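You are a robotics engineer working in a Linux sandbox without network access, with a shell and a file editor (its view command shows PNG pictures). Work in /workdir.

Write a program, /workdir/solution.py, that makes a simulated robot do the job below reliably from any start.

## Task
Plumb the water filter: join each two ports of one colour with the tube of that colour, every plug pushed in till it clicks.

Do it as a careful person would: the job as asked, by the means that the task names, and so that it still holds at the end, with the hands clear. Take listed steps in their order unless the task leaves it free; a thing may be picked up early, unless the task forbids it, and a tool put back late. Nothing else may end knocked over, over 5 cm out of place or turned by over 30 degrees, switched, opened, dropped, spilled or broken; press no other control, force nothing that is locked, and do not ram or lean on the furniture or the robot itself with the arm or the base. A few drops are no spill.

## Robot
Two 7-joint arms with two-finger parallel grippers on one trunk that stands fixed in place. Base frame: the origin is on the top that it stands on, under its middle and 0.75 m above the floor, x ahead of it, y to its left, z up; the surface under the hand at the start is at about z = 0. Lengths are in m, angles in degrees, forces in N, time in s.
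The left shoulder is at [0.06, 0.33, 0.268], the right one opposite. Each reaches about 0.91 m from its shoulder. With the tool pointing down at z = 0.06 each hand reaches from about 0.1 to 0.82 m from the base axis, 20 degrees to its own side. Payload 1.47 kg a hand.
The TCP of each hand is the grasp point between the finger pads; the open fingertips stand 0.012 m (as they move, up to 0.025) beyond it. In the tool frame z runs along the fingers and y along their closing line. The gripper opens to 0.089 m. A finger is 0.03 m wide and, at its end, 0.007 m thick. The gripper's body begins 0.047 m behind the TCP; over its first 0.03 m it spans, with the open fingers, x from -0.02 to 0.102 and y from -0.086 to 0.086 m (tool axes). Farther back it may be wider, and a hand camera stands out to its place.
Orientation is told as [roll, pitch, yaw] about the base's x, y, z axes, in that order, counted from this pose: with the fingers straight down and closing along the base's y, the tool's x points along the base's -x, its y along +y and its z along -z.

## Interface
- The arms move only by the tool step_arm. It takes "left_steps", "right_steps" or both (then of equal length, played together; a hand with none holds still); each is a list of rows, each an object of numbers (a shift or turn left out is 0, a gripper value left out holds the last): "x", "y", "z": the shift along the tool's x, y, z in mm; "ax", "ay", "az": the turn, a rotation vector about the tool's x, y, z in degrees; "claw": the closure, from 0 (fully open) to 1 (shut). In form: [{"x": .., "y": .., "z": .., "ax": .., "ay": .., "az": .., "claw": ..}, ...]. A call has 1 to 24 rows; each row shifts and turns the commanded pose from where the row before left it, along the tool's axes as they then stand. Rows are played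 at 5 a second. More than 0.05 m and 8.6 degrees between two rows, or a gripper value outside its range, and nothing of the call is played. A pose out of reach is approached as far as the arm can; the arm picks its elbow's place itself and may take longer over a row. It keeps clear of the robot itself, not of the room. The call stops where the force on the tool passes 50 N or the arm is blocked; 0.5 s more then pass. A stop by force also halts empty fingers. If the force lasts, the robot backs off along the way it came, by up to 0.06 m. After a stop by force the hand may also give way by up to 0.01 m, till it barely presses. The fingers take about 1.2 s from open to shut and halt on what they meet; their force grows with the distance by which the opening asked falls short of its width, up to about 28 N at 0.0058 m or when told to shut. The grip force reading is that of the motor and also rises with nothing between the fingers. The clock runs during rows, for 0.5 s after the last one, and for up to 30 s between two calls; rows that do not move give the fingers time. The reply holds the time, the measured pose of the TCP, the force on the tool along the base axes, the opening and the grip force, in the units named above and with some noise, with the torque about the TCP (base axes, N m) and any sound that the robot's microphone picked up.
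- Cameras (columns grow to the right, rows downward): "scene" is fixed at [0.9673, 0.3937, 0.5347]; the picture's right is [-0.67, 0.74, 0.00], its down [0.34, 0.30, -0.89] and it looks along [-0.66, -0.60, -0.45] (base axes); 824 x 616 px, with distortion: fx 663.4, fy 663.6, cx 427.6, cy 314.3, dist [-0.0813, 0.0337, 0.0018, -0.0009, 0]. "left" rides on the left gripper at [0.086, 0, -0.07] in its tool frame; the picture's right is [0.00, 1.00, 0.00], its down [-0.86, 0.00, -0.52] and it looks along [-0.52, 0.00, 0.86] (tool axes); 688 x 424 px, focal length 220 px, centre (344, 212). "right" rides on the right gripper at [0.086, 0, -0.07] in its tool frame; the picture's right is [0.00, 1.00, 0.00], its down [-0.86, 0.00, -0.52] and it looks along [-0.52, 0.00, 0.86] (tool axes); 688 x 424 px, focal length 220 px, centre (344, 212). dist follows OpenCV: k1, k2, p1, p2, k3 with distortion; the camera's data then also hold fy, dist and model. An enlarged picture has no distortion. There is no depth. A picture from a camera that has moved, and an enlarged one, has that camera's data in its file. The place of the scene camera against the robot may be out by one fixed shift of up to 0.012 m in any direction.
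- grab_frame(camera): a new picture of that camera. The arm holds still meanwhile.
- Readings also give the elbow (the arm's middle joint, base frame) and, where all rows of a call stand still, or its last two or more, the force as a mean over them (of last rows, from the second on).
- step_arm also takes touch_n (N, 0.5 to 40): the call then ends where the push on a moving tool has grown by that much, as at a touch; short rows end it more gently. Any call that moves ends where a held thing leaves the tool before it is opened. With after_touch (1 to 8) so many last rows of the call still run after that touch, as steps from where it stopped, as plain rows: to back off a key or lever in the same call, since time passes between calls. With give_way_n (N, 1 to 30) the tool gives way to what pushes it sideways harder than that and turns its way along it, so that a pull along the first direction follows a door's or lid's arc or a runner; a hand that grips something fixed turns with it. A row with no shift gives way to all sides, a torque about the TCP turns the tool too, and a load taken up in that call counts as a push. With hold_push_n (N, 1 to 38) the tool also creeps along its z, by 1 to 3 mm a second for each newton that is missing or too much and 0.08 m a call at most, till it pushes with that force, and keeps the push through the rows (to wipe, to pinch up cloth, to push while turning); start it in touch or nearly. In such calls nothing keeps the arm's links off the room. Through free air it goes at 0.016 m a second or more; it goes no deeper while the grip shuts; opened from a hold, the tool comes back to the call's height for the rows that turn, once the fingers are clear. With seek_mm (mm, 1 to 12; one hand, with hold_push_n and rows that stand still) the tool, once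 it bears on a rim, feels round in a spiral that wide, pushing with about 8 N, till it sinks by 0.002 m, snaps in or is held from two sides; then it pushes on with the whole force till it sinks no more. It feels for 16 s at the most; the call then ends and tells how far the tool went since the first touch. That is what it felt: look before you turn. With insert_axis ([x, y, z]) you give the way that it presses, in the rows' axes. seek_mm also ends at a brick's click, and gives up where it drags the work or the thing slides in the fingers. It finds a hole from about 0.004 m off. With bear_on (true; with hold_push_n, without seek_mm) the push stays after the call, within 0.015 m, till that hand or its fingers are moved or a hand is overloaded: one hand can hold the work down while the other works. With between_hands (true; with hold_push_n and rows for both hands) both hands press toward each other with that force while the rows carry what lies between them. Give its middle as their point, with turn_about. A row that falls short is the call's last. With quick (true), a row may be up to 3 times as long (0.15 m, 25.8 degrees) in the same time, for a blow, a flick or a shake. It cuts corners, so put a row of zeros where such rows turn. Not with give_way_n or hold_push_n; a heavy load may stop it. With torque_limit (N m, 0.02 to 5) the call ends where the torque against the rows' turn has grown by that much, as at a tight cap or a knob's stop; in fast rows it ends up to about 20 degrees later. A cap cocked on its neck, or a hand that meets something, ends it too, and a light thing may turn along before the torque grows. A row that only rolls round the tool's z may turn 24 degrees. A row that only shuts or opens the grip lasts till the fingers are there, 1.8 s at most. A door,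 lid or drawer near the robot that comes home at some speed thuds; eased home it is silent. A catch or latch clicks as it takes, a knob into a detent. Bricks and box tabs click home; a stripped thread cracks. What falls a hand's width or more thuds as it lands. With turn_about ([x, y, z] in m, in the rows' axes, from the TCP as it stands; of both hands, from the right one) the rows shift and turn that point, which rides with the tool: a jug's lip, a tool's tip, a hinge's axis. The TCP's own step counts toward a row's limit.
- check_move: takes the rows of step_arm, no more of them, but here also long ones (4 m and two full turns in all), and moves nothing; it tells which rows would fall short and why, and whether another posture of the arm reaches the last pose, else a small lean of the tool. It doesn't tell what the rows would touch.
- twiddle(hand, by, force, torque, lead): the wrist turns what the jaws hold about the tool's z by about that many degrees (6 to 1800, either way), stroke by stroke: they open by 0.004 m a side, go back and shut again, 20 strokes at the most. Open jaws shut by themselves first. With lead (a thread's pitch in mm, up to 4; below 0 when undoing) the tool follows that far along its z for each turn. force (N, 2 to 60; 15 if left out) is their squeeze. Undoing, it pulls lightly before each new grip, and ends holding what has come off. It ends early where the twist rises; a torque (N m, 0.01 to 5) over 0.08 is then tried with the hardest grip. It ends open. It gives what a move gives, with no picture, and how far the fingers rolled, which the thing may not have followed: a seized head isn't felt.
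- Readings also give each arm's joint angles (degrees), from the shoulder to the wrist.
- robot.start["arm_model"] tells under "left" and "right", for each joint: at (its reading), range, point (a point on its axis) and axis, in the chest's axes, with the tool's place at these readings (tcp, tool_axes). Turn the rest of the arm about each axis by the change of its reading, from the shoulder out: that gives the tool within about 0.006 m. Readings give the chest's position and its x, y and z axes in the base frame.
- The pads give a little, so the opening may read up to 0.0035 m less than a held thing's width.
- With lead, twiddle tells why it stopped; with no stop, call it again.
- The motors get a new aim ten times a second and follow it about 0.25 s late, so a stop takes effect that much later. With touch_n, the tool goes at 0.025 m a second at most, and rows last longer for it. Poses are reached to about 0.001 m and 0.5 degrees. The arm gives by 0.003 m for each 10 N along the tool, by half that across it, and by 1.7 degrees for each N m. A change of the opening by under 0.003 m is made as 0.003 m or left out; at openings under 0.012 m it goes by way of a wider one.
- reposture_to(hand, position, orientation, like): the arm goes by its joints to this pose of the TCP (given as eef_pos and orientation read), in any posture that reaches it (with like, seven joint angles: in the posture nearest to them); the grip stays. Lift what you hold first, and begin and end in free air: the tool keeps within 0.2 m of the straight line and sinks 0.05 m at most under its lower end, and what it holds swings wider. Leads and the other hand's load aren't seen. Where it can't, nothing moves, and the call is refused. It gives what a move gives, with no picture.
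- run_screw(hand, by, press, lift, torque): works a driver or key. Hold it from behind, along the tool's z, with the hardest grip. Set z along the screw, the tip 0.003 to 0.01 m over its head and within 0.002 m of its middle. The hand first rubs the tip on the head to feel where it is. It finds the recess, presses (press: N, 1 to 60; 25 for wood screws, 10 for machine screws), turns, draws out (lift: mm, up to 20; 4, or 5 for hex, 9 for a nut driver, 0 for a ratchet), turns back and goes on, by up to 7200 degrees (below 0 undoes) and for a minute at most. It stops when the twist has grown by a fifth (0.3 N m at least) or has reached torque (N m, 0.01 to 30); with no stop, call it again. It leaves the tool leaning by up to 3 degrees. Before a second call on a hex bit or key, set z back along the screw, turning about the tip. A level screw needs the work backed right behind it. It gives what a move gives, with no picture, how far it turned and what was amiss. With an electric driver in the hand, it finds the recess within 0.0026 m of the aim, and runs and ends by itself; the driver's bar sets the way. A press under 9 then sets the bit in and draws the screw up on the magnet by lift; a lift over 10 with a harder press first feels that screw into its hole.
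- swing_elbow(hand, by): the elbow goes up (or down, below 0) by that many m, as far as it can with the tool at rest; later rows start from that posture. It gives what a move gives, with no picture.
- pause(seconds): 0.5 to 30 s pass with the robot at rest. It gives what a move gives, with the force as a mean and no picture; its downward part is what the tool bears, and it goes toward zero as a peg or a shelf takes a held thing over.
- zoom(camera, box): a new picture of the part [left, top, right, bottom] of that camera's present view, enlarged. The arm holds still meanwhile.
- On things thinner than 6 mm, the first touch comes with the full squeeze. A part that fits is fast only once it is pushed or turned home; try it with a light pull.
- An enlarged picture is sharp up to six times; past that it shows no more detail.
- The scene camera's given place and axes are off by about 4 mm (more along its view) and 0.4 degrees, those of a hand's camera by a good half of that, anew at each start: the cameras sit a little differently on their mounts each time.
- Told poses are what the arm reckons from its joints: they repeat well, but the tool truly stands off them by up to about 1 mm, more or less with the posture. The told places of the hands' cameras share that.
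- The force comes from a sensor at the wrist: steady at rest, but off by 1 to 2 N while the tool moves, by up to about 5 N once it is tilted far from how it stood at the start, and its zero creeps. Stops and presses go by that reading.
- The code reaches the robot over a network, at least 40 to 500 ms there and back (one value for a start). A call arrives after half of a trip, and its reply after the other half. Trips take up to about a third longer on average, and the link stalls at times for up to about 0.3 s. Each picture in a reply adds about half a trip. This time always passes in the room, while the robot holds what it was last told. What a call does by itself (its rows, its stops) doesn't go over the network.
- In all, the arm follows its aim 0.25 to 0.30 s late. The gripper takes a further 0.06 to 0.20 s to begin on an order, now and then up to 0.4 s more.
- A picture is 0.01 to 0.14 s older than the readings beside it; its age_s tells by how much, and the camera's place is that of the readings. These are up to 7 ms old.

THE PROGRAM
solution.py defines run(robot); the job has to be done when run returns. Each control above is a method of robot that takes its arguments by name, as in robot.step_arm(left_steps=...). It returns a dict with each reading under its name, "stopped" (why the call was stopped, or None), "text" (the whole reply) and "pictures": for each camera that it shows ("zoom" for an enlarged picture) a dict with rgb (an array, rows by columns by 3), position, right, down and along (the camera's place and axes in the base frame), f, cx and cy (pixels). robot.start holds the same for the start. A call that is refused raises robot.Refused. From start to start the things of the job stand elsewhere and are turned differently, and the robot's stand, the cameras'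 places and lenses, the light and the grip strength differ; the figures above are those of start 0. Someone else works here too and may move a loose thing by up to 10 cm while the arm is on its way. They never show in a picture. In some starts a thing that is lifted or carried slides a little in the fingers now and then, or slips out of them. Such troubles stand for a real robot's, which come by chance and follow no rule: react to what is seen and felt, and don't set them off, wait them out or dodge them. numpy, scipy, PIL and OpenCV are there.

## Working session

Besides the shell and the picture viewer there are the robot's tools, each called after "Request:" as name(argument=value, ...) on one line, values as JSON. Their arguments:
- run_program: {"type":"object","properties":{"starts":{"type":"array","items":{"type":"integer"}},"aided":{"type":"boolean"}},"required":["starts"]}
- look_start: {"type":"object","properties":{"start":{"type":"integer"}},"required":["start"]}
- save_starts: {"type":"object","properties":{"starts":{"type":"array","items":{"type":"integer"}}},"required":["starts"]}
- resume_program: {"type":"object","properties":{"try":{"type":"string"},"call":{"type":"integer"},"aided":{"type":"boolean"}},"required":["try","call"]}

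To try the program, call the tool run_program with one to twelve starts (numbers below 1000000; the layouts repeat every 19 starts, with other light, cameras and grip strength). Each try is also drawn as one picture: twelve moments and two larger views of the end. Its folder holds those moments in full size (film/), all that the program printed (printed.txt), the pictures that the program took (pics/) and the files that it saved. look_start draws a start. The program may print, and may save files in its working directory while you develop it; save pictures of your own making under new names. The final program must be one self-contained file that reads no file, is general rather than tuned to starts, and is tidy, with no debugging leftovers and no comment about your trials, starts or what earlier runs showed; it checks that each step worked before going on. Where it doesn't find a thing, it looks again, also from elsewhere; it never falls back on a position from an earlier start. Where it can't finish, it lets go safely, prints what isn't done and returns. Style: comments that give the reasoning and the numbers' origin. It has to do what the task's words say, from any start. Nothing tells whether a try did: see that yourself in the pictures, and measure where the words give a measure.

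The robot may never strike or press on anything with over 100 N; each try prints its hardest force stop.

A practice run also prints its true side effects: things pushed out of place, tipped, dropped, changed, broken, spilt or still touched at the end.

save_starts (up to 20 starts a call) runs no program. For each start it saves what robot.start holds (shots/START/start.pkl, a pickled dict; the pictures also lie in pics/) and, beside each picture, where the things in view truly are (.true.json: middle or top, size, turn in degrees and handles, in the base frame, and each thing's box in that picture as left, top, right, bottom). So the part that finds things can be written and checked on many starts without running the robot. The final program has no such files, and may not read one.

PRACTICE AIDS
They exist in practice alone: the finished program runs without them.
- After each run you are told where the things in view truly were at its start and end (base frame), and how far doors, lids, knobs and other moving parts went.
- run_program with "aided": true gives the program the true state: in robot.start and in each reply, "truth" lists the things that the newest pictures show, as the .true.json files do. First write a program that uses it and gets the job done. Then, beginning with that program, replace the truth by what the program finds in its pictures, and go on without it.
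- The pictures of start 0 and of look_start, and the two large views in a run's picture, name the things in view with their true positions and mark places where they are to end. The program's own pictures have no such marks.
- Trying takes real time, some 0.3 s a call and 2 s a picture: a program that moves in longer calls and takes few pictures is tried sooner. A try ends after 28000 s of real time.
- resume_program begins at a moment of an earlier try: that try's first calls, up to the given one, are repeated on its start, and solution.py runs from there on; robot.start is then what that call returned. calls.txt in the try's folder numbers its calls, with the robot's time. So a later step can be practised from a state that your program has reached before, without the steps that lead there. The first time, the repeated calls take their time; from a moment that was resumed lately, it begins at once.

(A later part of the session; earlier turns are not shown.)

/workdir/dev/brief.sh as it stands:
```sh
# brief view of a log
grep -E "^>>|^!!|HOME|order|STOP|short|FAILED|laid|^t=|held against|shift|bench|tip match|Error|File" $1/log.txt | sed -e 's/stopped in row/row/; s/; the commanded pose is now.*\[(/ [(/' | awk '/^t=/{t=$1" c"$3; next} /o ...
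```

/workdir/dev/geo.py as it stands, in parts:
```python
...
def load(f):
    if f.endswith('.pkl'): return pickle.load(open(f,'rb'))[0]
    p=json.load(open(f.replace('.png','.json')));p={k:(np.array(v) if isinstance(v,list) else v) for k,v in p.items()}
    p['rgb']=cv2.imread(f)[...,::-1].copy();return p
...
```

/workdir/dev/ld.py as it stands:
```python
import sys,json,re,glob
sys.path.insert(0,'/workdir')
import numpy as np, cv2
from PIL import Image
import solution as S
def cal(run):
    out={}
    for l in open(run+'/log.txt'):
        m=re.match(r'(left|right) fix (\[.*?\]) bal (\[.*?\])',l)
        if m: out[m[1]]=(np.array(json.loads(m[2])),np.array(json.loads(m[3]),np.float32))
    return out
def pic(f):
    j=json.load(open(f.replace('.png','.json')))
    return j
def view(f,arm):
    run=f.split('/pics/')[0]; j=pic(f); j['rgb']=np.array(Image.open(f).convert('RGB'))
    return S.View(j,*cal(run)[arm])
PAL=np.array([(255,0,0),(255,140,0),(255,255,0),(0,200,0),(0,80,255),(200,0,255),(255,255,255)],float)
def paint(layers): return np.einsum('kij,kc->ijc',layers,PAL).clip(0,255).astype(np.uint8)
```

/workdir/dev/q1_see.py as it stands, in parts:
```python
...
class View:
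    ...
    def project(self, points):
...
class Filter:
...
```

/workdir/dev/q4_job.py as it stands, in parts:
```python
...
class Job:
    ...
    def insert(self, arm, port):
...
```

```bash
cd /workdir; for s in 13 16; do echo "== $s"; sh dev/brief.sh runs/018_start$s | sed -e 's/ offset \[[^]]*\]//' | cut -c1-330; done
```

```text
== 13
 bench [ 735. -465.] next table z 25.4;
t=55 c37 [ p11 b6 r8 g3 o0 y1 ] >> y d101 s219 a6 q0.98 left cost 0.28 to [ 85. 445.]; z 26.5;
t=104 c64 [ p11 b6 r8 g3 o0 y2 ] >> p d59 s387 a6 q0.98 left cost -0.36 to 11; HOME 11;
t=181 c117 [ p9 b6 r8 g3 o4 y2 ] >> p d50 s216 a26 q0.98 left cost -0.34 to 9; HOME 9;
t=243 c165 [ b6 r8 g3 o0 y2 ] >> o d134 s-1 a46 q0.98 right cost 0.06 to [  85.  -425.4]; z 26.9;
t=294 c192 [ b6 r8 g3 o0 y2 ] >> o d86 s-502 a11 q0.99 right cost 0.05 to [  85.  -495.3]; z 26.9;
t=338 c218 [ b6 r8 g3 o0 y2 ] >> tug b d133 s23 a-81 q0.84 left; shift to 85.0 24.7; z 31.3;
t=388 c245 [ b6 r8 g3 o0 y2 ] >> tug b d158 s27 a9 q0.84 left; shift to 85.0 54.7; z 26.1;
t=438 c272 [ b6 r8 g3 o0 y2 ] >> o d83 s-426 a-9 q0.99 right cost 0.05 to [  85.  -535.2]; z 26.8;
t=484 c298 [ b6 r8 g3 o0 y2 ] >> b d78 s31 a-14 q0.98 left cost -0.32 to 6; HOME 6;
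t=544 c340 [ b10 r8 g3 o0 y2 ] >> b d61 s138 a-34 q0.99 left cost -0.35 to 10; STOP row 6 (left hand): the held thing left the tool [('left', array([345.8, 195.5, 103.3]), array([ 0.6, -0.1; !! row 6 (left hand): the held thing left the tool; the commanded pose is now the measured one;
t=574 c360 [ b10 r8 g3 o0 y2 ] >> b d45 s143 a-29 q0.97 left cost -0.35 to 10; HOME 10;
t=641 c409 [ r8 g3 o0 y2 ] >> o d79 s-537 a1 q0.99 right cost 0.05 to [  85.  -565.2]; z 26.6;
t=688 c435 [ r8 g3 o4 y2 ] >> o d80 s-568 a2 q0.98 right cost 0.07 to [  85.  -595.4]; z 26.7;
t=733 c461 [ r8 g3 o0 y2 ] >> o d76 s-596 a1 q0.98 right cost 0.06 to [  85.  -625.6]; z 26.7;
t=780 c487 [ r8 g3 o0 y2 ] >> o d81 s-626 a1 q0.98 right cost 0.25 to [  85.  -455.4]; z 26.7;
t=826 c513 [ r8 g3 o0 y2 ] >> o d79 s-459 a1 q0.98 right cost 0.25 to [  60.  -395.3]; z 26.9;
t=872 c539 [ r8 g3 o0 y2 ] >> r d112 s-108 a6 q0.96 right cost -0.35 to 8; HOME 8;
t=938 c584 [ r5 g3 o0 y2 ] >> r d86 s6 a51 q0.99 left cost -0.14 to 5; HOME 5;
t=988 c623 [ g3 o4 y2 ] >> g d119 s-349 a7 q0.98 right cost -0.34 to 3; HOME 3;
t=1050 c665 [ g7 o4 y2 ] >> g d29 s-63 a-14 q0.96 right cost -0.16 to 7; HOME 7;
t=1103 c705 [ o4 y2 ] >> o d54 s-398 a1 q0.98 right cost -0.36 to 4; push -1.0:-0 0.4:2 0.5:6 0.5:9 0.5:13 side [12.5 -1.1 -1.8] FAILED; push -1.0:-0 -0.0:2 -0.0:7 0.0:10 0.2:14 side [13.8 -1.5 -2.5] FAILED; push -0.9:0 -0.0:3 -0.0:6 -0.1:9 -0.0:12 side [12.5 -0.6 -1.4] FAILED; push -1.1:-0 0.5:2 0.5:6 0.5:10 0.4:13 side [13.4 -
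t=1200 c778 [ o4 y2 ] >> o d62 s-65 a2 q0.92 right cost 0.07 to 4; HOME 4;
t=1266 c825 [ o0 y2 ] >> o d50 s-182 a27 q0.94 right cost -0.10 to 0; HOME 0;
t=1332 c874 [ y2 ] >> y d84 s515 a-8 q0.98 left cost 0.51 to [  60.  -203.5]; z 26.6;
t=1384 c901 [ y2 ] >> y d52 s-206 a2 q0.96 right cost -0.36 to 2; STOP row 15 (left hand): the arm was blocked (upper arm on something outside) [('left', array([274.8,  93. , 2; !! row 15 (left hand): the arm was blocked (upper arm on something outside); the commanded pose is now the mea;
t=1430 c928 [ y2 ] >> y d35 s-220 a12 q0.98 right cost -0.35 to 2; STOP row 14 (left hand): the arm was blocked (upper arm on something outside) [('left', array([273.8,  91.5, 2; !! row 14 (left hand): the arm was blocked (upper arm on something outside); the commanded pose is now the mea;
t=1475 c955 [ y2 ] >> y d30 s-213 a7 q0.94 right cost -0.25 to 2; STOP row 15 (left hand): the arm was blocked (upper arm on something outside) [('left', array([274.8,  93.2, 2; !! row 15 (left hand): the arm was blocked (upper arm on something outside); the commanded pose is now the mea;
t=1521 c982 [ y2 ] >> y d34 s-212 a12 q0.98 right cost -0.36 to 2; STOP row 15 (left hand): the arm was blocked (upper arm on something outside) [('left', array([275.3,  93.6, 2; !! row 15 (left hand): the arm was blocked (upper arm on something outside); the commanded pose is now the mea;
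t=1567 c1009 [ y2 ] >> y d34 s-209 a7 q0.92 right cost -0.34 to 2; STOP row 14 (left hand): the arm was blocked (upper arm on something outside) [('left', array([274.7,  92.4, 2; !! row 14 (left hand): the arm was blocked (upper arm on something outside); the commanded pose is now the mea;
t=1612 c1036 [ y2 ] >> y d31 s-213 a12 q0.96 right cost -0.36 to 2; STOP row 15 (left hand): the arm was blocked (upper arm on something outside) [('left', array([276.5,  89.3, 2; !! row 15 (left hand): the arm was blocked (upper arm on something outside); the commanded pose is now the mea;
t=1658 c1063 [ y2 ] >> y d33 s-217 a12 q0.97 right cost -0.36 to 2; STOP row 15 (left hand): the arm was blocked (upper arm on something outside) [('left', array([274.7,  91.5, 2; !! row 15 (left hand): the arm was blocked (upper arm on something outside); the commanded pose is now the mea;
== 16
 bench [ 655. -560.] next table z 25.4;
t=55 c38 [ o4 g7 y1 r5 b10 p9 ] >> b d130 s-56 a-35 q0.99 left cost 0.06 to [ 85.  330.3]; z 26.0;
t=105 c64 [ o4 g7 y1 r5 b10 p9 ] >> r d143 s-274 a-40 q0.96 right cost 0.08 to [  85.  -509.7]; z 26.2;
t=153 c90 [ o4 y1 g7 r5 b10 p9 ] >> g d97 s-334 a25 q0.99 right cost 0.05 to [85.  60.2]; z 26.6;
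t=201 c116 [ o0 g7 y1 r5 b10 p9 ] >> o d122 s-159 a25 q0.99 right cost -0.35 to 0; HOME 0;
t=284 c170 [ o4 g3 y1 r5 b10 p9 ] >> o d51 s-216 a-24 q0.97 right cost -0.32 to 4; HOME 4;
t=338 c212 [ g7 y1 r5 b10 p9 ] >> g d78 s61 a6 q0.95 left cost -0.35 to 7; HOME 7;
t=400 c255 [ g3 y2 r5 b10 p9 ] >> g d52 s-18 a31 q0.98 left cost -0.25 to 3; HOME 3;
t=452 c295 [ y1 r5 b10 p9 ] >> y d107 s122 a11 q0.99 right cost -0.33 to 1; HOME 1;
t=532 c346 [ y2 r5 b10 p9 ] >> y d37 s-181 a-14 q0.99 right cost -0.06 to 2; HOME 2;
t=594 c392 [ r5 b10 p9 ] >> r d81 s-508 a1 q0.99 right cost -0.27 to 5; push -0.4:2 -0.4:5 -0.3:9 -0.4:11 side [11.2  2.  -1.7] FAILED; push -0.1:0 0.1:4 0.1:7 0.1:11 0.1:13 side [12.4  2.3 -2.5] FAILED; push -0.1:1 -0.1:5 -0.1:8 -0.1:11 side [11.3  2.2 -1.7] FAILED; push -0.1:1 -0.1:5 -0.1:8 -0.2:11 side [11.1  2.  -1. ] FAILED
t=691 c463 [ r5 b10 p9 ] >> r d60 s9 a6 q0.96 left cost -0.11 to 5; HOME 5; !! seated 5 47.6;
t=760 c508 [ r8 b10 p9 ] >> r d77 s100 a-44 q0.97 left cost 0.02 to 8; HOME 8; !! seated 5 53.1;
t=810 c546 [ b10 p9 ] >> b d84 s402 a-9 q0.97 left cost -0.36 to 10; HOME 10; !! seated 5 53.1;
t=884 c597 [ b6 p9 ] >> b d30 s179 a16 q0.99 left cost -0.06 to 6; HOME 6; !! seated 5 35.2;
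t=933 c635 [ p9 ] >> p d251 s277 a141 q0.67 left cost 0.90 to [ 85. 381.]; !! the plug is no longer where it was seen;
t=955 c650 [ p9 ] >> tug p d286 s255 a-34 q0.88 left; shift to 85.0 381.0; z 30.1;
t=1002 c677 [ p9 ] >> p d82 s354 a-9 q0.99 left cost 0.51 to 9; push -0.6:0 1.6:1 2.4:3 3.5:5 4.3:6 7.1:5 7.6:8 8.6:9 9.6:10 10.2:12 11.5:13 16.5:7 18.0:8 18.0:11 18.0:18 18.; STOP row 3 (left hand): the held thing left the tool [('left', array([312.6, 292.6,  73.2]), array([ 5.3,  0.3; !! row 3 (left hand): the held thing left 
t=1087 c737 [ p9 ] >> p d64 s326 a-39 q0.99 left cost 0.12 to [ 85.  420.6]; STOP row 1 (left hand): the held thing left the tool [('left', array([356.3, 415.9,  26.2]), array([ 0.6, -0. ; short [('left', array([ -2.,  -7., -10.]), array([  0. , -17.6, -23.3]))]; !! something is in the way; !! seated 5 42.2;
t=1119 c759 [ p9 ] >> p d25 s412 a-5 q0.95 left cost 0.05 to [ 85.  460.2]; short [('left', array([-1., -5., -7.]), array([ -1.1, -11.2, -16.2]))]; !! something is in the way;
t=1148 c779 [ p9 ] >> p d23 s364 a20 q0.74 left cost 0.20 to [ 85.  500.2]; short [('left', array([ 1., -7., -9.]), array([  0.4, -17.3, -20.9]))]; !! something is in the way;
t=1181 c800 [ p9 ] !! that piece of the tube can't be reached; short [('left', array([ 5., -5., -2.]), array([ -6.1, -23.4,  -1.9]))]; !! something is in the way; STOP row 8 (left hand): the force on the tool passed its limit at 50 N (the readings are from after the stop) ; !! row 8 (left hand): the force on the tool passed its 
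```

```bash
cd /workdir; for s in 8 15; do echo "== $s"; sh dev/brief.sh runs/018_start$s | sed -e 's/ offset \[[^]]*\]//' | cut -c1-330; done
```

```text
== 8
 bench [ 725. -475.] next table z 24.9;
t=72 c37 [ p11 b6 r8 g3 o0 y2 ] >> y d81 s212 a-34 q0.98 right cost 0.09 to [  85.  -515.6]; z 26.1;
t=141 c64 [ p11 b6 r8 g3 o0 y2 ] >> p d47 s358 a1 q0.99 left cost -0.36 to 11; HOME 11;
t=245 c118 [ p9 b6 r8 g3 o0 y2 ] >> p d49 s215 a31 q0.98 left cost -0.35 to 9; HOME 9;
t=337 c170 [ b6 r8 g3 o0 y2 ] >> tug b d160 s79 a31 q0.86 left; shift to 85.0 34.2; z 25.9;
t=398 c197 [ b6 r8 g3 o0 y2 ] >> r d177 s-46 a-4 q0.97 left cost 0.16 to [  85.  -145.9]; !! a finger came down on something;
t=431 c214 [ b6 r8 g3 o0 y2 ] >> r d177 s-46 a-4 q0.98 left cost 0.83 to [ 85.  444.2]; z 26.4;
t=497 c241 [ b6 r8 g3 o0 y2 ] >> o d93 s-34 a-9 q0.99 right cost 0.08 to [  85. -576.]; z 27.1;
t=563 c268 [ b6 r8 g3 o0 y2 ] >> b d81 s12 a-14 q0.99 left cost 0.25 to 6; !! a finger came down on something;
t=596 c285 [ b10 r8 g3 o0 y2 ] >> b d82 s38 a1 q0.98 left cost 0.30 to 10; HOME 10;
t=701 c338 [ b6 r8 g3 o0 y2 ] >> b d66 s145 a36 q0.97 left cost -0.36 to 6; HOME 6;
t=768 c376 [ r8 g3 o0 y2 ] >> r d76 s444 a1 q0.97 left cost -0.35 to 8; HOME 8;
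t=860 c422 [ r5 g3 o0 y2 ] >> r d85 s6 a51 q0.97 left cost -0.10 to 5; HOME 5;
t=930 c461 [ g3 o4 y2 ] >> g d121 s-328 a-34 q0.97 right cost -0.35 to 3; HOME 3;
t=1012 c504 [ g7 o0 y2 ] >> g d30 s-64 a-14 q0.99 left cost -0.12 to 7; HOME 7;
t=1084 c544 [ o4 y2 ] >> o d75 s-577 a1 q0.99 right cost -0.35 to 4; push -1.9:1 -1.9:6 -1.9:8 -1.9:11 side [11.5  0.5 -2.6] FAILED; push -0.7:0 0.7:0 0.7:3 0.7:7 0.7:9 0.8:12 side [12.3 -0.1 -2. ] FAILED; push -1.6:-0 0.9:1 0.9:5 1.0:8 1.0:11 1.1:14 side [13.6 -1.6 -1. ] FAILED; push -0.7:-0 -0.2:3 -0.1:6 -0.2:9 -0.2:12 side [1
t=1221 c619 [ o4 y2 ] >> o d56 s-74 a6 q0.97 right cost -0.14 to 4; push -2.4:-0 -2.1:3 -2.3:7 -2.3:9 -2.3:13 side [13.3 -1.2 -2. ] FAILED; push -2.5:-0 -0.4:0 1.3:1 1.2:5 1.3:8 1.4:12 side [12.3  0.6 -2.4] FAILED; push -1.7:0 -0.6:-0 2.0:1 2.0:3 2.1:8 2.2:10 2.2:13 side [12.8 -1.5 -1.1] FAILED; push -1.6:0 -0.3:0 1.4:2 1.3:6 1.
t=1359 c696 [ o4 y2 ] >> o d58 s-72 a1 q0.97 right cost -0.04 to 4; HOME 4;
t=1444 c740 [ o0 y2 ] >> o d52 s-165 a21 q0.96 right cost 0.01 to 0; !! a finger came down on something;
t=1474 c757 [ o0 y2 ] >> o d50 s-166 a21 q0.98 right cost 0.60 to 0; !! a finger came down on something;
t=1506 c774 [ o0 y2 ] >> tug o d90 s-152 a16 q0.91 right; shift [ 27.5 -47.6] cost 0.0;
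t=1550 c797 [ o0 y2 ] >> o d61 s-184 a31 q0.99 right cost -0.27 to 0; HOME 0;
t=1641 c847 [ y2 ] >> y d86 s-447 a-9 q0.97 right cost -0.36 to 2; HOME 2;
t=1741 c899 [ y1 ] >> y d74 s-339 a46 q0.97 right cost 0.04 to 1; HOME 1;
== 15
 bench [ 720. -495.] next table z 26.3;
t=60 c37 [ p9 b6 r8 g3 o0 y1 ] >> p d231 s203 a-9 q0.99 left cost 0.06 to [ 85.  304.3]; z 26.4;
t=111 c63 [ p11 b6 r8 g3 o0 y1 ] >> y d134 s189 a6 q0.99 right cost 0.07 to [  85.  -465.7]; z 26.9;
t=167 c90 [ p11 b6 r8 g3 o4 y2 ] >> p d81 s361 a-4 q0.99 left cost -0.36 to 11; HOME 11;
t=248 c141 [ p9 b6 r8 g3 o0 y2 ] >> p d50 s213 a26 q0.98 left cost -0.36 to 9; HOME 9;
t=316 c189 [ b6 r8 g3 o0 y2 ] >> b d127 s35 a26 q0.98 right cost -0.33 to 6; HOME 6;
t=386 c232 [ b10 r8 g3 o0 y2 ] >> b d49 s136 a-29 q0.98 left cost -0.35 to 10; HOME 10;
t=454 c279 [ r8 g3 o0 y2 ] >> o d143 s-36 a-9 q0.99 right cost 0.06 to [  85.  -555.8]; z 27.2;
t=511 c306 [ r8 g3 o0 y2 ] >> r d59 s-134 a1 q0.98 right cost -0.33 to 8; HOME 8;
t=583 c351 [ r5 g3 o0 y2 ] >> r d84 s9 a46 q0.97 right cost -0.09 to 5; push -0.5:2 -0.6:5 -0.5:10 -0.5:13 side [13.2 -0.2 -0.8] FAILED; push 0.1:1 0.1:5 -0.0:9 -0.0:13 side [13.2  0.1 -3.3] FAILED; push 0.3:0 0.7:3 0.6:7 0.5:10 0.5:14 side [14.5 -1.9 -1.3] FAILED; push 0.0:1 0.1:5 0.1:9 -0.1:13 side [13.1  0.9 -2.8] FAILED; z 2
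t=674 c417 [ r5 g3 o0 y2 ] >> tug r d133 s76 a26 q0.79 right; shift [ 47.6 -27.5] cost 0.0;
t=711 c440 [ r5 g3 o0 y2 ] >> r d28 s59 a16 q0.93 right cost 0.05 to 5; HOME 5;
t=771 c482 [ g3 o4 y2 ] >> g d68 s-323 a-19 q0.99 right cost -0.36 to 3; HOME 3;
t=840 c525 [ g7 o4 y2 ] >> g d29 s-63 a-14 q0.98 right cost -0.12 to 7; HOME 7;
t=895 c563 [ o0 y2 ] >> o d84 s-625 a11 q0.96 right cost -0.30 to 0; HOME 0;
t=976 c613 [ o4 y2 ] >> o d46 s-215 a-24 q0.98 right cost -0.36 to 4; HOME 4;
t=1034 c654 [ y2 ] >> y d85 s-410 a1 q0.97 right cost -0.35 to 2; HOME 2;
t=1115 c706 [ y1 ] >> y d65 s-338 a51 q0.99 right cost 0.32 to 1; !! a finger came down on something; !! seated 8 35.1;
t=1138 c723 [ y1 ] >> tug y d117 s-295 a11 q0.86 right; shift [72.4 19.4] cost 8.0; !! seated 8 33.3;
t=1174 c746 [ y1 ] >> tug y d39 s-199 a4 q0.80 right; !! the fingers do not hold what they should;
t=1201 c766 [ y1 ] >> tug y d44 s-289 a19 q0.86 right; !! the fingers do not hold what they should;
t=1229 c786 [ y1 ] >> tug y d54 s-205 a-4 q0.80 right; shift [37.5 65. ] cost 84.9;
t=1260 c809 [ y1 ] >> tug y d69 s-204 a-11 q0.79 right; shift [37.5 65. ] cost 72.2;
t=1293 c832 [ y1 ] >> tug y d61 s-280 a19 q0.88 right; shift [37.5 65. ] cost 55.1;
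t=1329 c855 [ y1 ] >> y d27 s-261 a1 q0.90 right cost -0.34 to 1; HOME 1;
```

```bash
cd /workdir; awk '/^t=933/,/^t=1119/' runs/018_start16/log.txt | cut -c1-420; tail -22 runs/018_start16/log.txt | cut -c1-200; sed -n 705,740p runs/018_start16/calls.txt | tr '\n' ';'
```

```text
t=933 call 635 survey
      purple 689 under  | p d234 s292 a-29 q0.92 c0.25 r0.0 -1 | p d251 s277 a141 q0.67 c0.13 r0.0 +1
   order p9
>> p d251 s277 a141 q0.67 left cost 0.90 to [ 85. 381.]
!! the plug is no longer where it was seen
   filter [312.9  91.1  41.4] 4.5 [7, 7] rms um 383 
t=955 call 650 survey
      purple 598 under  | p d241 s293 a-64 q0.92 c0.22 r0.0 +1 | p d242 s281 a-64 q0.94 c0.16 r0.0 -1
   order p9
>> tug p d286 s255 a-34 q0.88 left
   close p d288 s255 a-34 q0.99 z 2.8
   down True [ 0.  -0.8 -0.3] z 25.2 [0.3 0.3 0.6]
   gap 5.7
   shift to 85.0 381.0
   high [ 0.5  0.2 -1.2] 5.7
   laid z 30.1
   filter [312.8  91.2  40.8] 4.4 [8, 7] rms um 420 
t=1002 call 677 survey
      purple 895 under  | p d82 s354 a-9 q0.99 c0.17 r0.0 -1 | p d80 s379 a6 q0.99 c0.14 r0.0 +1
   order p9
>> p d82 s354 a-9 q0.99 left cost 0.51 to 9
   close p d83 s353 a-9 q0.95 z 7.3 pitch 1.3 seen [96.3 77.2] clutter 9.9
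   down True [-0.4 -0.1  4.1] z 30.0 [ 0.5 -0.1 -1.1]
   gap 14.8 held [-4.4 -0.3 23.2] [ 0.2 -0.1 -0.2]
   landing 60.0 318.0 crowd 1.0
   high [ 0.3  0.  -1.5] 14.8
   filter [311.4  90.3  40.9] 4.2 [6] rms um 78 
   steady z 92.1 force 19.3
   filter [311.4  90.3  40.9] 4.2 [6] rms um 155 
   in hand [-4.7  0.3 23. ] tip moved [-0.2 -0.3  0.2] match 93 gap 14.8
   push -0.6:0 1.6:1 2.4:3 3.5:5 4.3:6 7.1:5 7.6:8 8.6:9 9.6:10 10.2:12 11.5:13 16.5:7 18.0:8 18.0:11 18.0:18 18.0:19 18.1:23 18.1:27 19.2:29 side [28.8  2.7 -3.3] FAILED
   STOP stopped in row 3 (left hand): the held thing left the tool; the commanded pose is now the measured one [('left', array([312.6, 292.6,  73.2]), array([ 5.3,  0.3, -2.6]))]
!! stopped in row 3 (left hand): the held thing left the tool; the commanded pose is now the measured one
   filter [312.2  91.5  41.2] 4.5 [10, 10] rms um 408 
t=1087 call 737 survey
      purple 802 under  | p d64 s326 a-39 q0.99 c0.01 r0.0 +1 | p d16 s178 a-159 q0.65 c0.03 r1.0 -1
   order p9
>> p d64 s326 a-39 q0.99 left cost 0.12 to [ 85.  420.6]
   close p d64 s324 a-40 q0.98 z 7.5 pitch 0.0 seen [96.2 88.6] clutter 0.0
   down True [0.1 0.1 0.3] z 26.2 [0.7 0.4 0. ]
   STOP stopped in row 1 (left hand): the held thing left the tool; the commanded pose is now the measured one [('left', array([356.3, 415.9,  26.2]), array([ 0.6, -0. , -0.1]))]
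   gap 14.1 held [-5.1 -0.2 19.1] [ 0.8 -0.  -0.6]
   high [ 0.5 -0.4 -3.4] 14.1
   short [('left', array([ -2.,  -7., -10.]), array([  0. , -17.6, -23.3]))]
!! something is in the way
   filter [312.2  91.8  41.3] 4.5 [8, 8] rms um 420 
!! seated 5 42.2
t=1119 call 759 survey
t=1148 call 779 survey
      purple 832 under  | p d23 s364 a20 q0.74 c0.01 r0.0 +1
   order p9
>> p d23 s364 a20 q0.74 left cost 0.20 to [ 85.  500.2]
   close p d22 s362 a19 q0.80 z 12.4 pitch 0.2 seen [96.1  0. ] clutter 0.3
   down False [ 1.4  1.3 -1. ] z 29.9 [ 0.3  0.1 -0.7]
   gap 14.8 held [-6.9  0.7 18. ] [ 0.5  0.1 -0.6]
   high [-0.3 -2.7 -5.8] 14.8
   short [('left', array([ 1., -7., -9.]), array([  0.4, -17.3, -20.9]))]
!! something is in the way
   filter [311.1 157.1  41. ] 7.0 [10, 7] rms um 325 searched
t=1181 call 800 survey
      purple 674 under  | 
   order p9
!! that piece of the tube can't be reached
   filter [311.1 157.7  40.9] 7.0 [8, 8] rms um 384 
   short [('left', array([ 5., -5., -2.]), array([ -6.1, -23.4,  -1.9]))]
!! something is in the way
   filter [311.2 157.3  41.4] 7.1 [7, 7] rms um 328 
   STOP stopped in row 8 (left hand): the force on the tool passed its limit at 50 N (the readings are from after the stop); the commanded pose is now the measured one [('left', array([351.6, 664.6, 2
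!! stopped in row 8 (left hand): the force on the tool passed its limit at 50 N (the readings are from after the stop); the commanded pose is now the measured one
joined 10 [0, 1, 2, 3, 4, 5, 6, 7, 8, 10] t 1193.2
705 1048.4 s step_arm;706 1049.6 s step_arm;707 1050.8 s step_arm;708 1052.0 s step_arm;709 1053.2 s step_arm;710 1054.6 s step_arm;711 1055.8 s step_arm;712 1057.0 s step_arm;713 1058.2 s step_arm;714 1059.4 s step_arm;715 1060.6 s step_arm;716 1061.8 s step_arm;717 1063.0 s step_arm;718 1064.2 s step_arm;719 1065.4 s step_arm;720 1066.6 s step_arm;721 1067.8 s step_arm;722 1069.0 s step_arm;723 1070.7 s step_arm;724 1071.9 s step_arm;725 1073.1 s step_arm;726 1074.9 s step_arm;727 1076.5 s step_arm;728 1078.0 s step_arm;729 1080.2 s step_arm;730 1081.0 s step_arm;731 1082.4 s step_arm;732 1083.8 s step_arm;733 1083.8 s zoom;734 1084.1 s zoom;735 1086.7 s step_arm;736 1086.7 s zoom;737 1087.0 s zoom;738 1088.1 s check_move;739 1089.9 s step_arm;740 1091.9 s step_arm;
```

```bash
cd /workdir; for x in "13 1103 1266" "16 594 760" "8 1084 1444" "15 583 674"; do set -- $x; echo "=== $1"; awk "/^t=$2/,/^t=$3/" runs/018_start$1/log.txt | grep -vE "under|order|landing|high" | cut -c1-200; done
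```

```text
=== 13
t=1103 call 705 survey
>> o d54 s-398 a1 q0.98 right cost -0.36 to 4
   close o d55 s-396 a3 q0.98 z 7.4 pitch -0.4 seen [98.2 87.3] clutter 0.0
   down True [-1.  -0.5  0.9] z 26.7 [-0.4  0.1  1.1]
   gap 15.0 held [-3.9 -0.5 19.7] [-0.1  0.3  0.6]
   filter [275.3  63.   41.3] -1.4 [7] rms um 106 
   filter [275.5  63.   41. ] -1.4 [5] rms um 73 
   in hand [-5.6  1.5 18.7] tip moved [-1.7 -1.4  1.1] match 91 gap 13.3
   push -1.0:-0 0.4:2 0.5:6 0.5:9 0.5:13 side [12.5 -1.1 -1.8] FAILED
   in hand [-5.2  1.8 18.6] tip moved [ 0.4 -0.3  0.1] match 95 gap 13.3
   push -1.0:-0 -0.0:2 -0.0:7 0.0:10 0.2:14 side [13.8 -1.5 -2.5] FAILED
   filter [275.3  63.   40.9] -1.4 [5] rms um 74 
   in hand [-5.2  1.8 18.6] tip moved [0. 0. 0.] match 91 gap 13.3
   push -0.9:0 -0.0:3 -0.0:6 -0.1:9 -0.0:12 side [12.5 -0.6 -1.4] FAILED
   in hand [-5.5  1.8 18.4] tip moved [-0.3  0.   0.1] match 94 gap 13.3
   push -1.1:-0 0.5:2 0.5:6 0.5:10 0.4:13 side [13.4 -1.  -2.7] FAILED
   laid z 28.2
!! the plug did not go home
   filter [276.1  63.5  40.6] -1.5 [6, 7] rms um 472 
t=1200 call 778 survey
>> o d62 s-65 a2 q0.92 right cost 0.07 to 4
   close o d64 s-67 a-7 q0.78 z 12.2 pitch 16.3 seen [97.3 78. ] clutter 0.4
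   down False [ 0.7 -0.1 -1.1] z 30.6 [-0.4  0.6  0.1]
   gap 13.3 held [-5.3  0.1 17.6] [-0.1  0.7  0.1]
   filter [275.6  63.1  41.3] -1.4 [7] rms um 63 
   filter [275.5  62.9  41.3] -1.5 [4] rms um 86 
   in hand [-4.4  1.5 18.1] tip moved [ 0.8 -1.5 -0.6] match 95 gap 12.9
   push -0.8:-0 0.9:1 1.8:3 2.7:5 5.9:4 6.3:5 6.6:9 6.8:12 7.0:16 7.3:18 7.6:20 8.0:24 13.0:20 13.1:22 18.4:18* side [18.   0.1 -0.2]
   HOME 4 [ 2.4  2.3 -3. ] offset [-18.5  -0.3   0.7]
   filter [271.9  62.9  40.4] -2.2 [7, 7] rms um 559 
t=1266 call 825 survey
=== 16
t=594 call 392 survey
>> r d81 s-508 a1 q0.99 right cost -0.27 to 5
   close r d82 s-508 a-1 q0.97 z 6.5 pitch -0.2 seen [96.1 85.6] clutter 0.0
   down True [0.4 0.6 1.3] z 26.2 [-0.3  0.5  0.7]
   gap 14.8 held [-5.4  0.5 20.2] [-0.2  0.5  0.5]
   filter [313.7  91.3  42.1] 4.3 [8] rms um 90 
   filter [313.6  91.2  42. ] 4.2 [7] rms um 129 
   in hand [-5.1 -0.6 20.3] tip moved [ 0.2  0.6 -0.2] match 89 gap 14.8
   push -0.4:2 -0.4:5 -0.3:9 -0.4:11 side [11.2  2.  -1.7] FAILED
   in hand [-5.5 -0.8 20.6] tip moved [-0.4  0.1 -0.3] match 96 gap 14.8
   push -0.1:0 0.1:4 0.1:7 0.1:11 0.1:13 side [12.4  2.3 -2.5] FAILED
   filter [313.4  91.1  41.7] 4.3 [8] rms um 122 
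   in hand [-5.5 -0.5 20.6] tip moved [ 0.  -0.3 -0. ] match 88 gap 14.8
   push -0.1:1 -0.1:5 -0.1:8 -0.1:11 side [11.3  2.2 -1.7] FAILED
   in hand [-5.6 -0.6 20.7] tip moved [-0.1  0.1 -0.1] match 96 gap 14.8
   push -0.1:1 -0.1:5 -0.1:8 -0.2:11 side [11.1  2.  -1. ] FAILED
   laid z 26.9
!! the plug did not go home
   filter [313.2  91.6  41.1] 4.4 [8, 8] rms um 373 
t=691 call 463 survey
>> r d60 s9 a6 q0.96 left cost -0.11 to 5
   close r d61 s4 a-4 q0.90 z 9.5 pitch 10.8 seen [97.8 86.2] clutter 3.2
   down False [ 1.2  0.4 -1.6] z 27.3 [ 0.3  0.4 -0.9]
   gap 14.1 held [-5.9  0.3 17.1] [ 0.9  0.3 -0.7]
   filter [312.2  90.3  41.1] 4.3 [8] rms um 88 
   filter [312.1  90.4  40.8] 4.3 [6] rms um 82 
   in hand [-5.2 -0.1 17.5] tip moved [ 0.6  0.2 -0.4] match 94 gap 14.1
   push -1.5:0 0.1:2 2.2:3 3.2:4 3.8:5 7.2:3 7.9:7 8.4:9 8.9:11 9.4:13 9.9:15 10.1:20 14.2:15* side [15.2  1.6 -0.6]
   HOME 5 [ 0.6 -4.2 -1.8] offset [-14.2   0.1   0.1]
   filter [312.9  91.1  40.9] 4.4 [8, 8] rms um 510 
!! seated 5 47.6
t=760 call 508 survey
=== 8
t=1084 call 544 survey
>> o d75 s-577 a1 q0.99 right cost -0.35 to 4
   close o d77 s-577 a2 q0.98 z 7.0 pitch -0.6 seen [97.8 86.1] clutter 0.2
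   down True [ 1.2 -0.2  0.7] z 26.1 [-1.1 -0.6  0.7]
   gap 14.9 held [-6.1 -0.2 19.6] [-0.8 -0.5  0.2]
   filter [316.4  72.5  41.3] -0.6 [7] rms um 47 
   filter [316.4  72.6  41.3] -0.6 [5] rms um 70 
   in hand [-5.6  0.7 19.9] tip moved [ 0.5 -0.7 -0.3] match 92 gap 14.9
   push -1.9:1 -1.9:6 -1.9:8 -1.9:11 side [11.5  0.5 -2.6] FAILED
   in hand [-7.9  0.9 22.3] tip moved [-2.4 -0.1 -2.2] match 96 gap 14.9
   push -0.7:0 0.7:0 0.7:3 0.7:7 0.7:9 0.8:12 side [12.3 -0.1 -2. ] FAILED
   filter [316.3  72.4  41.3] -0.6 [7] rms um 122 
   in hand [-8.3  0.9 22. ] tip moved [-0.4  0.   0.3] match 91 gap 14.9
   push -1.6:-0 0.9:1 0.9:5 1.0:8 1.0:11 1.1:14 side [13.6 -1.6 -1. ] FAILED
   in hand [-7.2  0.9 21.6] tip moved [ 1.1 -0.   0.4] match 96 gap 14.9
   push -0.7:-0 -0.2:3 -0.1:6 -0.2:9 -0.2:12 side [12.1 -0.1 -1.9] FAILED
   laid z 28.4
!! the plug did not go home
   filter [316.4  72.6  41.1] -0.6 [9, 10] rms um 422 
t=1221 call 619 survey
>> o d56 s-74 a6 q0.97 right cost -0.14 to 4
   close o d58 s-73 a4 q0.96 z 7.1 pitch -1.5 seen [98.3 85. ] clutter 0.0
   down False [ 1.9 -0.1  1.6] z 27.0 [-0.7 -0.7  0.2]
   gap 14.3 held [-6.5 -0.1 20.9] [-0.7 -0.8  0.4]
   filter [316.3  72.4  41.3] -0.7 [8] rms um 85 
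   filter [316.3  72.4  41. ] -0.6 [7] rms um 117 
   in hand [-5.6  1.  21.5] tip moved [ 0.8 -1.  -0.6] match 92 gap 13.2
   push -2.4:-0 -2.1:3 -2.3:7 -2.3:9 -2.3:13 side [13.3 -1.2 -2. ] FAILED
   in hand [-8.9  1.1 24.9] tip moved [-3.5  0.  -3.2] match 96 gap 13.2
   push -2.5:-0 -0.4:0 1.3:1 1.2:5 1.3:8 1.4:12 side [12.3  0.6 -2.4] FAILED
   filter [315.9  72.5  41.3] -0.6 [7] rms um 98 
   in hand [-9.9  0.5 24.3] tip moved [-1.   0.6  0.7] match 90 gap 13.2
   push -1.7:0 -0.6:-0 2.0:1 2.0:3 2.1:8 2.2:10 2.2:13 side [12.8 -1.5 -1.1] FAILED
   in hand [-9.1  1.1 24.7] tip moved [ 0.8 -0.6 -0.5] match 95 gap 13.2
   push -1.6:0 -0.3:0 1.4:2 1.3:6 1.3:10 1.3:12 side [12.2 -1.2 -1.8] FAILED
   laid z 29.1
!! the plug did not go home
   filter [316.1  72.4  41.4] -0.5 [7, 8] rms um 355 
t=1359 call 696 survey
>> o d58 s-72 a1 q0.97 right cost -0.04 to 4
   close o d60 s-72 a3 q0.97 z 7.6 pitch -1.4 seen [96.2 86.5] clutter 0.0
   down True [ 0.6 -0.9  0.4] z 26.3 [-0.6 -0.9  1.2]
   gap 14.3 held [-5.6 -0.8 19.3] [-0.5 -0.6  0.8]
   filter [316.1  72.4  41.1] -0.6 [7] rms um 46 
   filter [316.   72.6  41.1] -0.6 [5] rms um 33 
   in hand [-4.4  0.7 20. ] tip moved [ 1.1 -0.7 -0.8] match 94 gap 14.3
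   push -1.3:2 -0.7:4 2.0:3 5.1:3 5.8:3 6.6:6 7.1:9 7.4:11 7.9:15 8.1:17 8.2:20 14.1:15* side [14.7 -0.9  0.5]
   HOME 4 [ 3.3 -2.5 -0.7] offset [-14.1  -0.1   1.2]
   filter [316.   72.7  41.2] -0.6 [7, 8] rms um 221 
t=1444 call 740 survey
=== 15
t=583 call 351 survey
>> r d84 s9 a46 q0.97 right cost -0.09 to 5
   close r d86 s8 a49 q0.93 z 9.1 pitch -0.1 seen [95.1 71.6] clutter 0.0
   down False [ 0.2  1.  -0.5] z 27.0 [-0.1  0.   0.7]
   gap 14.0 held [-6.1  0.6 18.3] [-0.   0.1  0.6]
   filter [ 270.2 -122.5   43.2] 3.8 [8] rms um 39 
   filter [ 270.4 -122.4   43.3] 3.8 [6] rms um 26 
   in hand [-5.7 -0.1 18.5] tip moved [ 0.3  0.2 -0.3] match 94 gap 14.0
   push -0.5:2 -0.6:5 -0.5:10 -0.5:13 side [13.2 -0.2 -0.8] FAILED
   in hand [-6.1  0.4 19.7] tip moved [-0.5 -0.6 -1.1] match 95 gap 13.3
   push 0.1:1 0.1:5 -0.0:9 -0.0:13 side [13.2  0.1 -3.3] FAILED
   filter [ 270.3 -122.6   43.3] 3.8 [6] rms um 29 
   in hand [-6.8  0.6 19.3] tip moved [-0.6 -0.2  0.4] match 93 gap 13.3
   push 0.3:0 0.7:3 0.6:7 0.5:10 0.5:14 side [14.5 -1.9 -1.3] FAILED
   in hand [-6.   0.1 19.9] tip moved [ 0.7  0.5 -0.7] match 94 gap 13.3
   push 0.0:1 0.1:5 0.1:9 -0.1:13 side [13.1  0.9 -2.8] FAILED
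   laid z 27.8
!! the plug did not go home
   filter [ 269.1 -122.3   42.7] 3.8 [8, 8] rms um 379 
t=674 call 417 survey
```

```bash
cd /workdir; for x in "13 705 790" "16 392 470" "8 544 710" "15 351 430"; do set -- $x; python3 - <<E
import json,glob
fs=sorted(glob.glob('runs/018_start$1/pics/*zoom.json'),key=lambda f:int(f.split('/')[-1].split('_')[0]))
print($1,[int(f.split('/')[-1].split('_')[0]) for f in fs if json.load(open(f))['f']>900 and $2<int(f.split('/')[-1].split('_')[0])<$3+110])
E
done; grep -h "fix" runs/018_start{13,16,8,15}/log.txt
```

```text
13 [739, 784, 794, 807, 816, 859]
16 [410, 460, 468, 481, 490, 532, 575]
8 [576, 623, 631, 645, 655, 699, 708, 722, 734, 778]
15 [370, 413, 422, 434, 443, 506]
left fix [-0.00014, 0.0008, 0.00133, -0.00182, -0.00258, 0.00056] bal [1.009, 0.999, 0.983]
right fix [-0.00128, 0.00087, -0.00057, -0.00136, -0.00243, 0.00433] bal [1.001, 1.009, 0.985]
left fix [0.00267, -0.00077, 6e-05, 0.00021, -0.00324, 0.0022] bal [0.98, 0.988, 1.053]
right fix [-0.00174, 0.00131, -0.00357, 0.00186, 0.00204, 0.00338] bal [1.022, 0.986, 0.978]
left fix [-0.00072, 0.00121, -0.00129, 0.00315, 0.00019, -0.00223] bal [1.004, 0.986, 1.013]
right fix [-0.00143, -0.00132, 0.00429, 0.00213, 0.00123, -0.00223] bal [1.015, 0.987, 0.996]
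left fix [-0.0006, -0.0022, 0.00241, 0.00498, -0.00085, 0.00011] bal [0.987, 1.002, 1.019]
right fix [0.00089, 0.00035, 0.00369, -0.0037, -0.00112, -0.00349] bal [0.997, 1.005, 0.999]
```

```bash
cd /workdir; R=runs/018_start; python3 - <<'E'
from PIL import Image, ImageDraw
import numpy as np
rows=[("13",[784,794,807,816]),("16",[460,468,481,490]),("8",[623,631,645,655]),("8",[699,708,722,734]),("15",[413,422,434,443])]
W=Image.new('RGB',(4*330,5*270))
for r,(s,ns) in enumerate(rows):
    for c,n in enumerate(ns):
        im=Image.open(f'runs/018_start{s}/pics/{n}_zoom.png').convert('RGB')
        a=np.array(im).astype(float); a=255*(a/np.percentile(a,99)).clip(0,1)**0.7
        im=Image.fromarray(a.astype(np.uint8)).crop((234,140,454,320)).resize((330,270),Image.LANCZOS)
        ImageDraw.Draw(im).text((3,3),f'{s}/{n}',fill=(255,255,0)); W.paste(im,(c*330,r*270))
W.save('/tmp/m116.png')
E
```

```text
(no output)
```

View /tmp/m116.png

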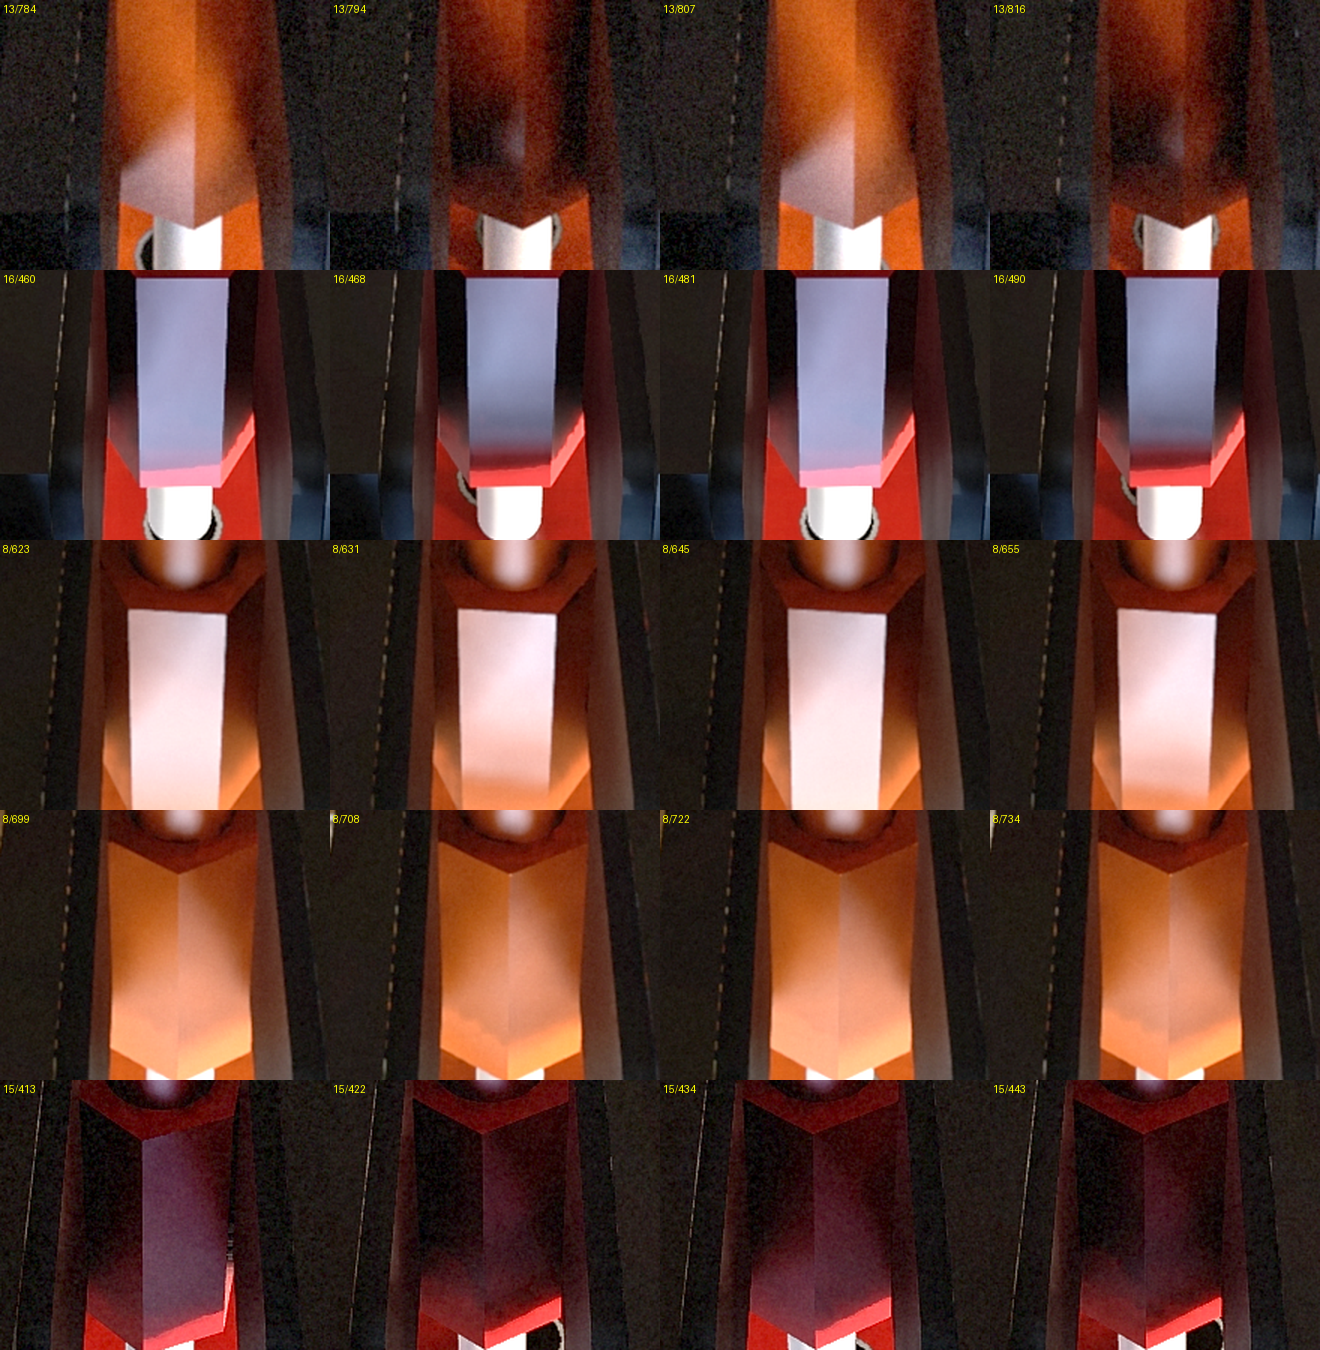

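```bash
cd /workdir; cat > dev/t9.py <<'E'
import sys; sys.path.insert(0,'/workdir/dev')
from ld import *
from PIL import ImageDraw
rows=[("13",[784,794,807,816],(275.4,63,-1.4,41.0),4),("16",[460,468,481,490],(313.6,91.2,4.25,42.0),5),("8",[623,631,645,655],(316.4,72.6,-0.6,41.3),4),("8",[699,708,722,734],(316.3,72.4,-0.6,41.0),4),("15",[413,422,434,443],(270.4,-122.4,3.8,43.3),5)]
W=Image.new('RGB',(4*330,5*240))
for r,(s,ns,f,port) in enumerate(rows):
    unit=S.Filter(f[0]/1000,f[1]/1000,f[2],f[3]/1000)
    for c,n in enumerate(ns):
        v=view(f'runs/018_start{s}/pics/{n}_zoom.png','right')
        a=v.rgb.astype(float); a=255*(a/np.percentile(a,99.5)).clip(0,1)**0.7
        im=Image.fromarray(a.astype(np.uint8)); d=ImageDraw.Draw(im)
        t=np.linspace(0,2*np.pi,20)
        for p in v.project(unit.port(port)+0.0035*(np.cos(t)[:,None]*unit.along+np.sin(t)[:,None]*S.UP)): d.point(tuple(p),fill=(0,255,0))
        im=im.crop((234,264,454,424)).resize((330,240),Image.LANCZOS)
        ImageDraw.Draw(im).text((3,3),f'{s}/{n}',fill=(255,255,0)); W.paste(im,(c*330,r*240))
W.save('/tmp/m117.png')
E
python3 dev/t9.py
```

```text
(no output)
```

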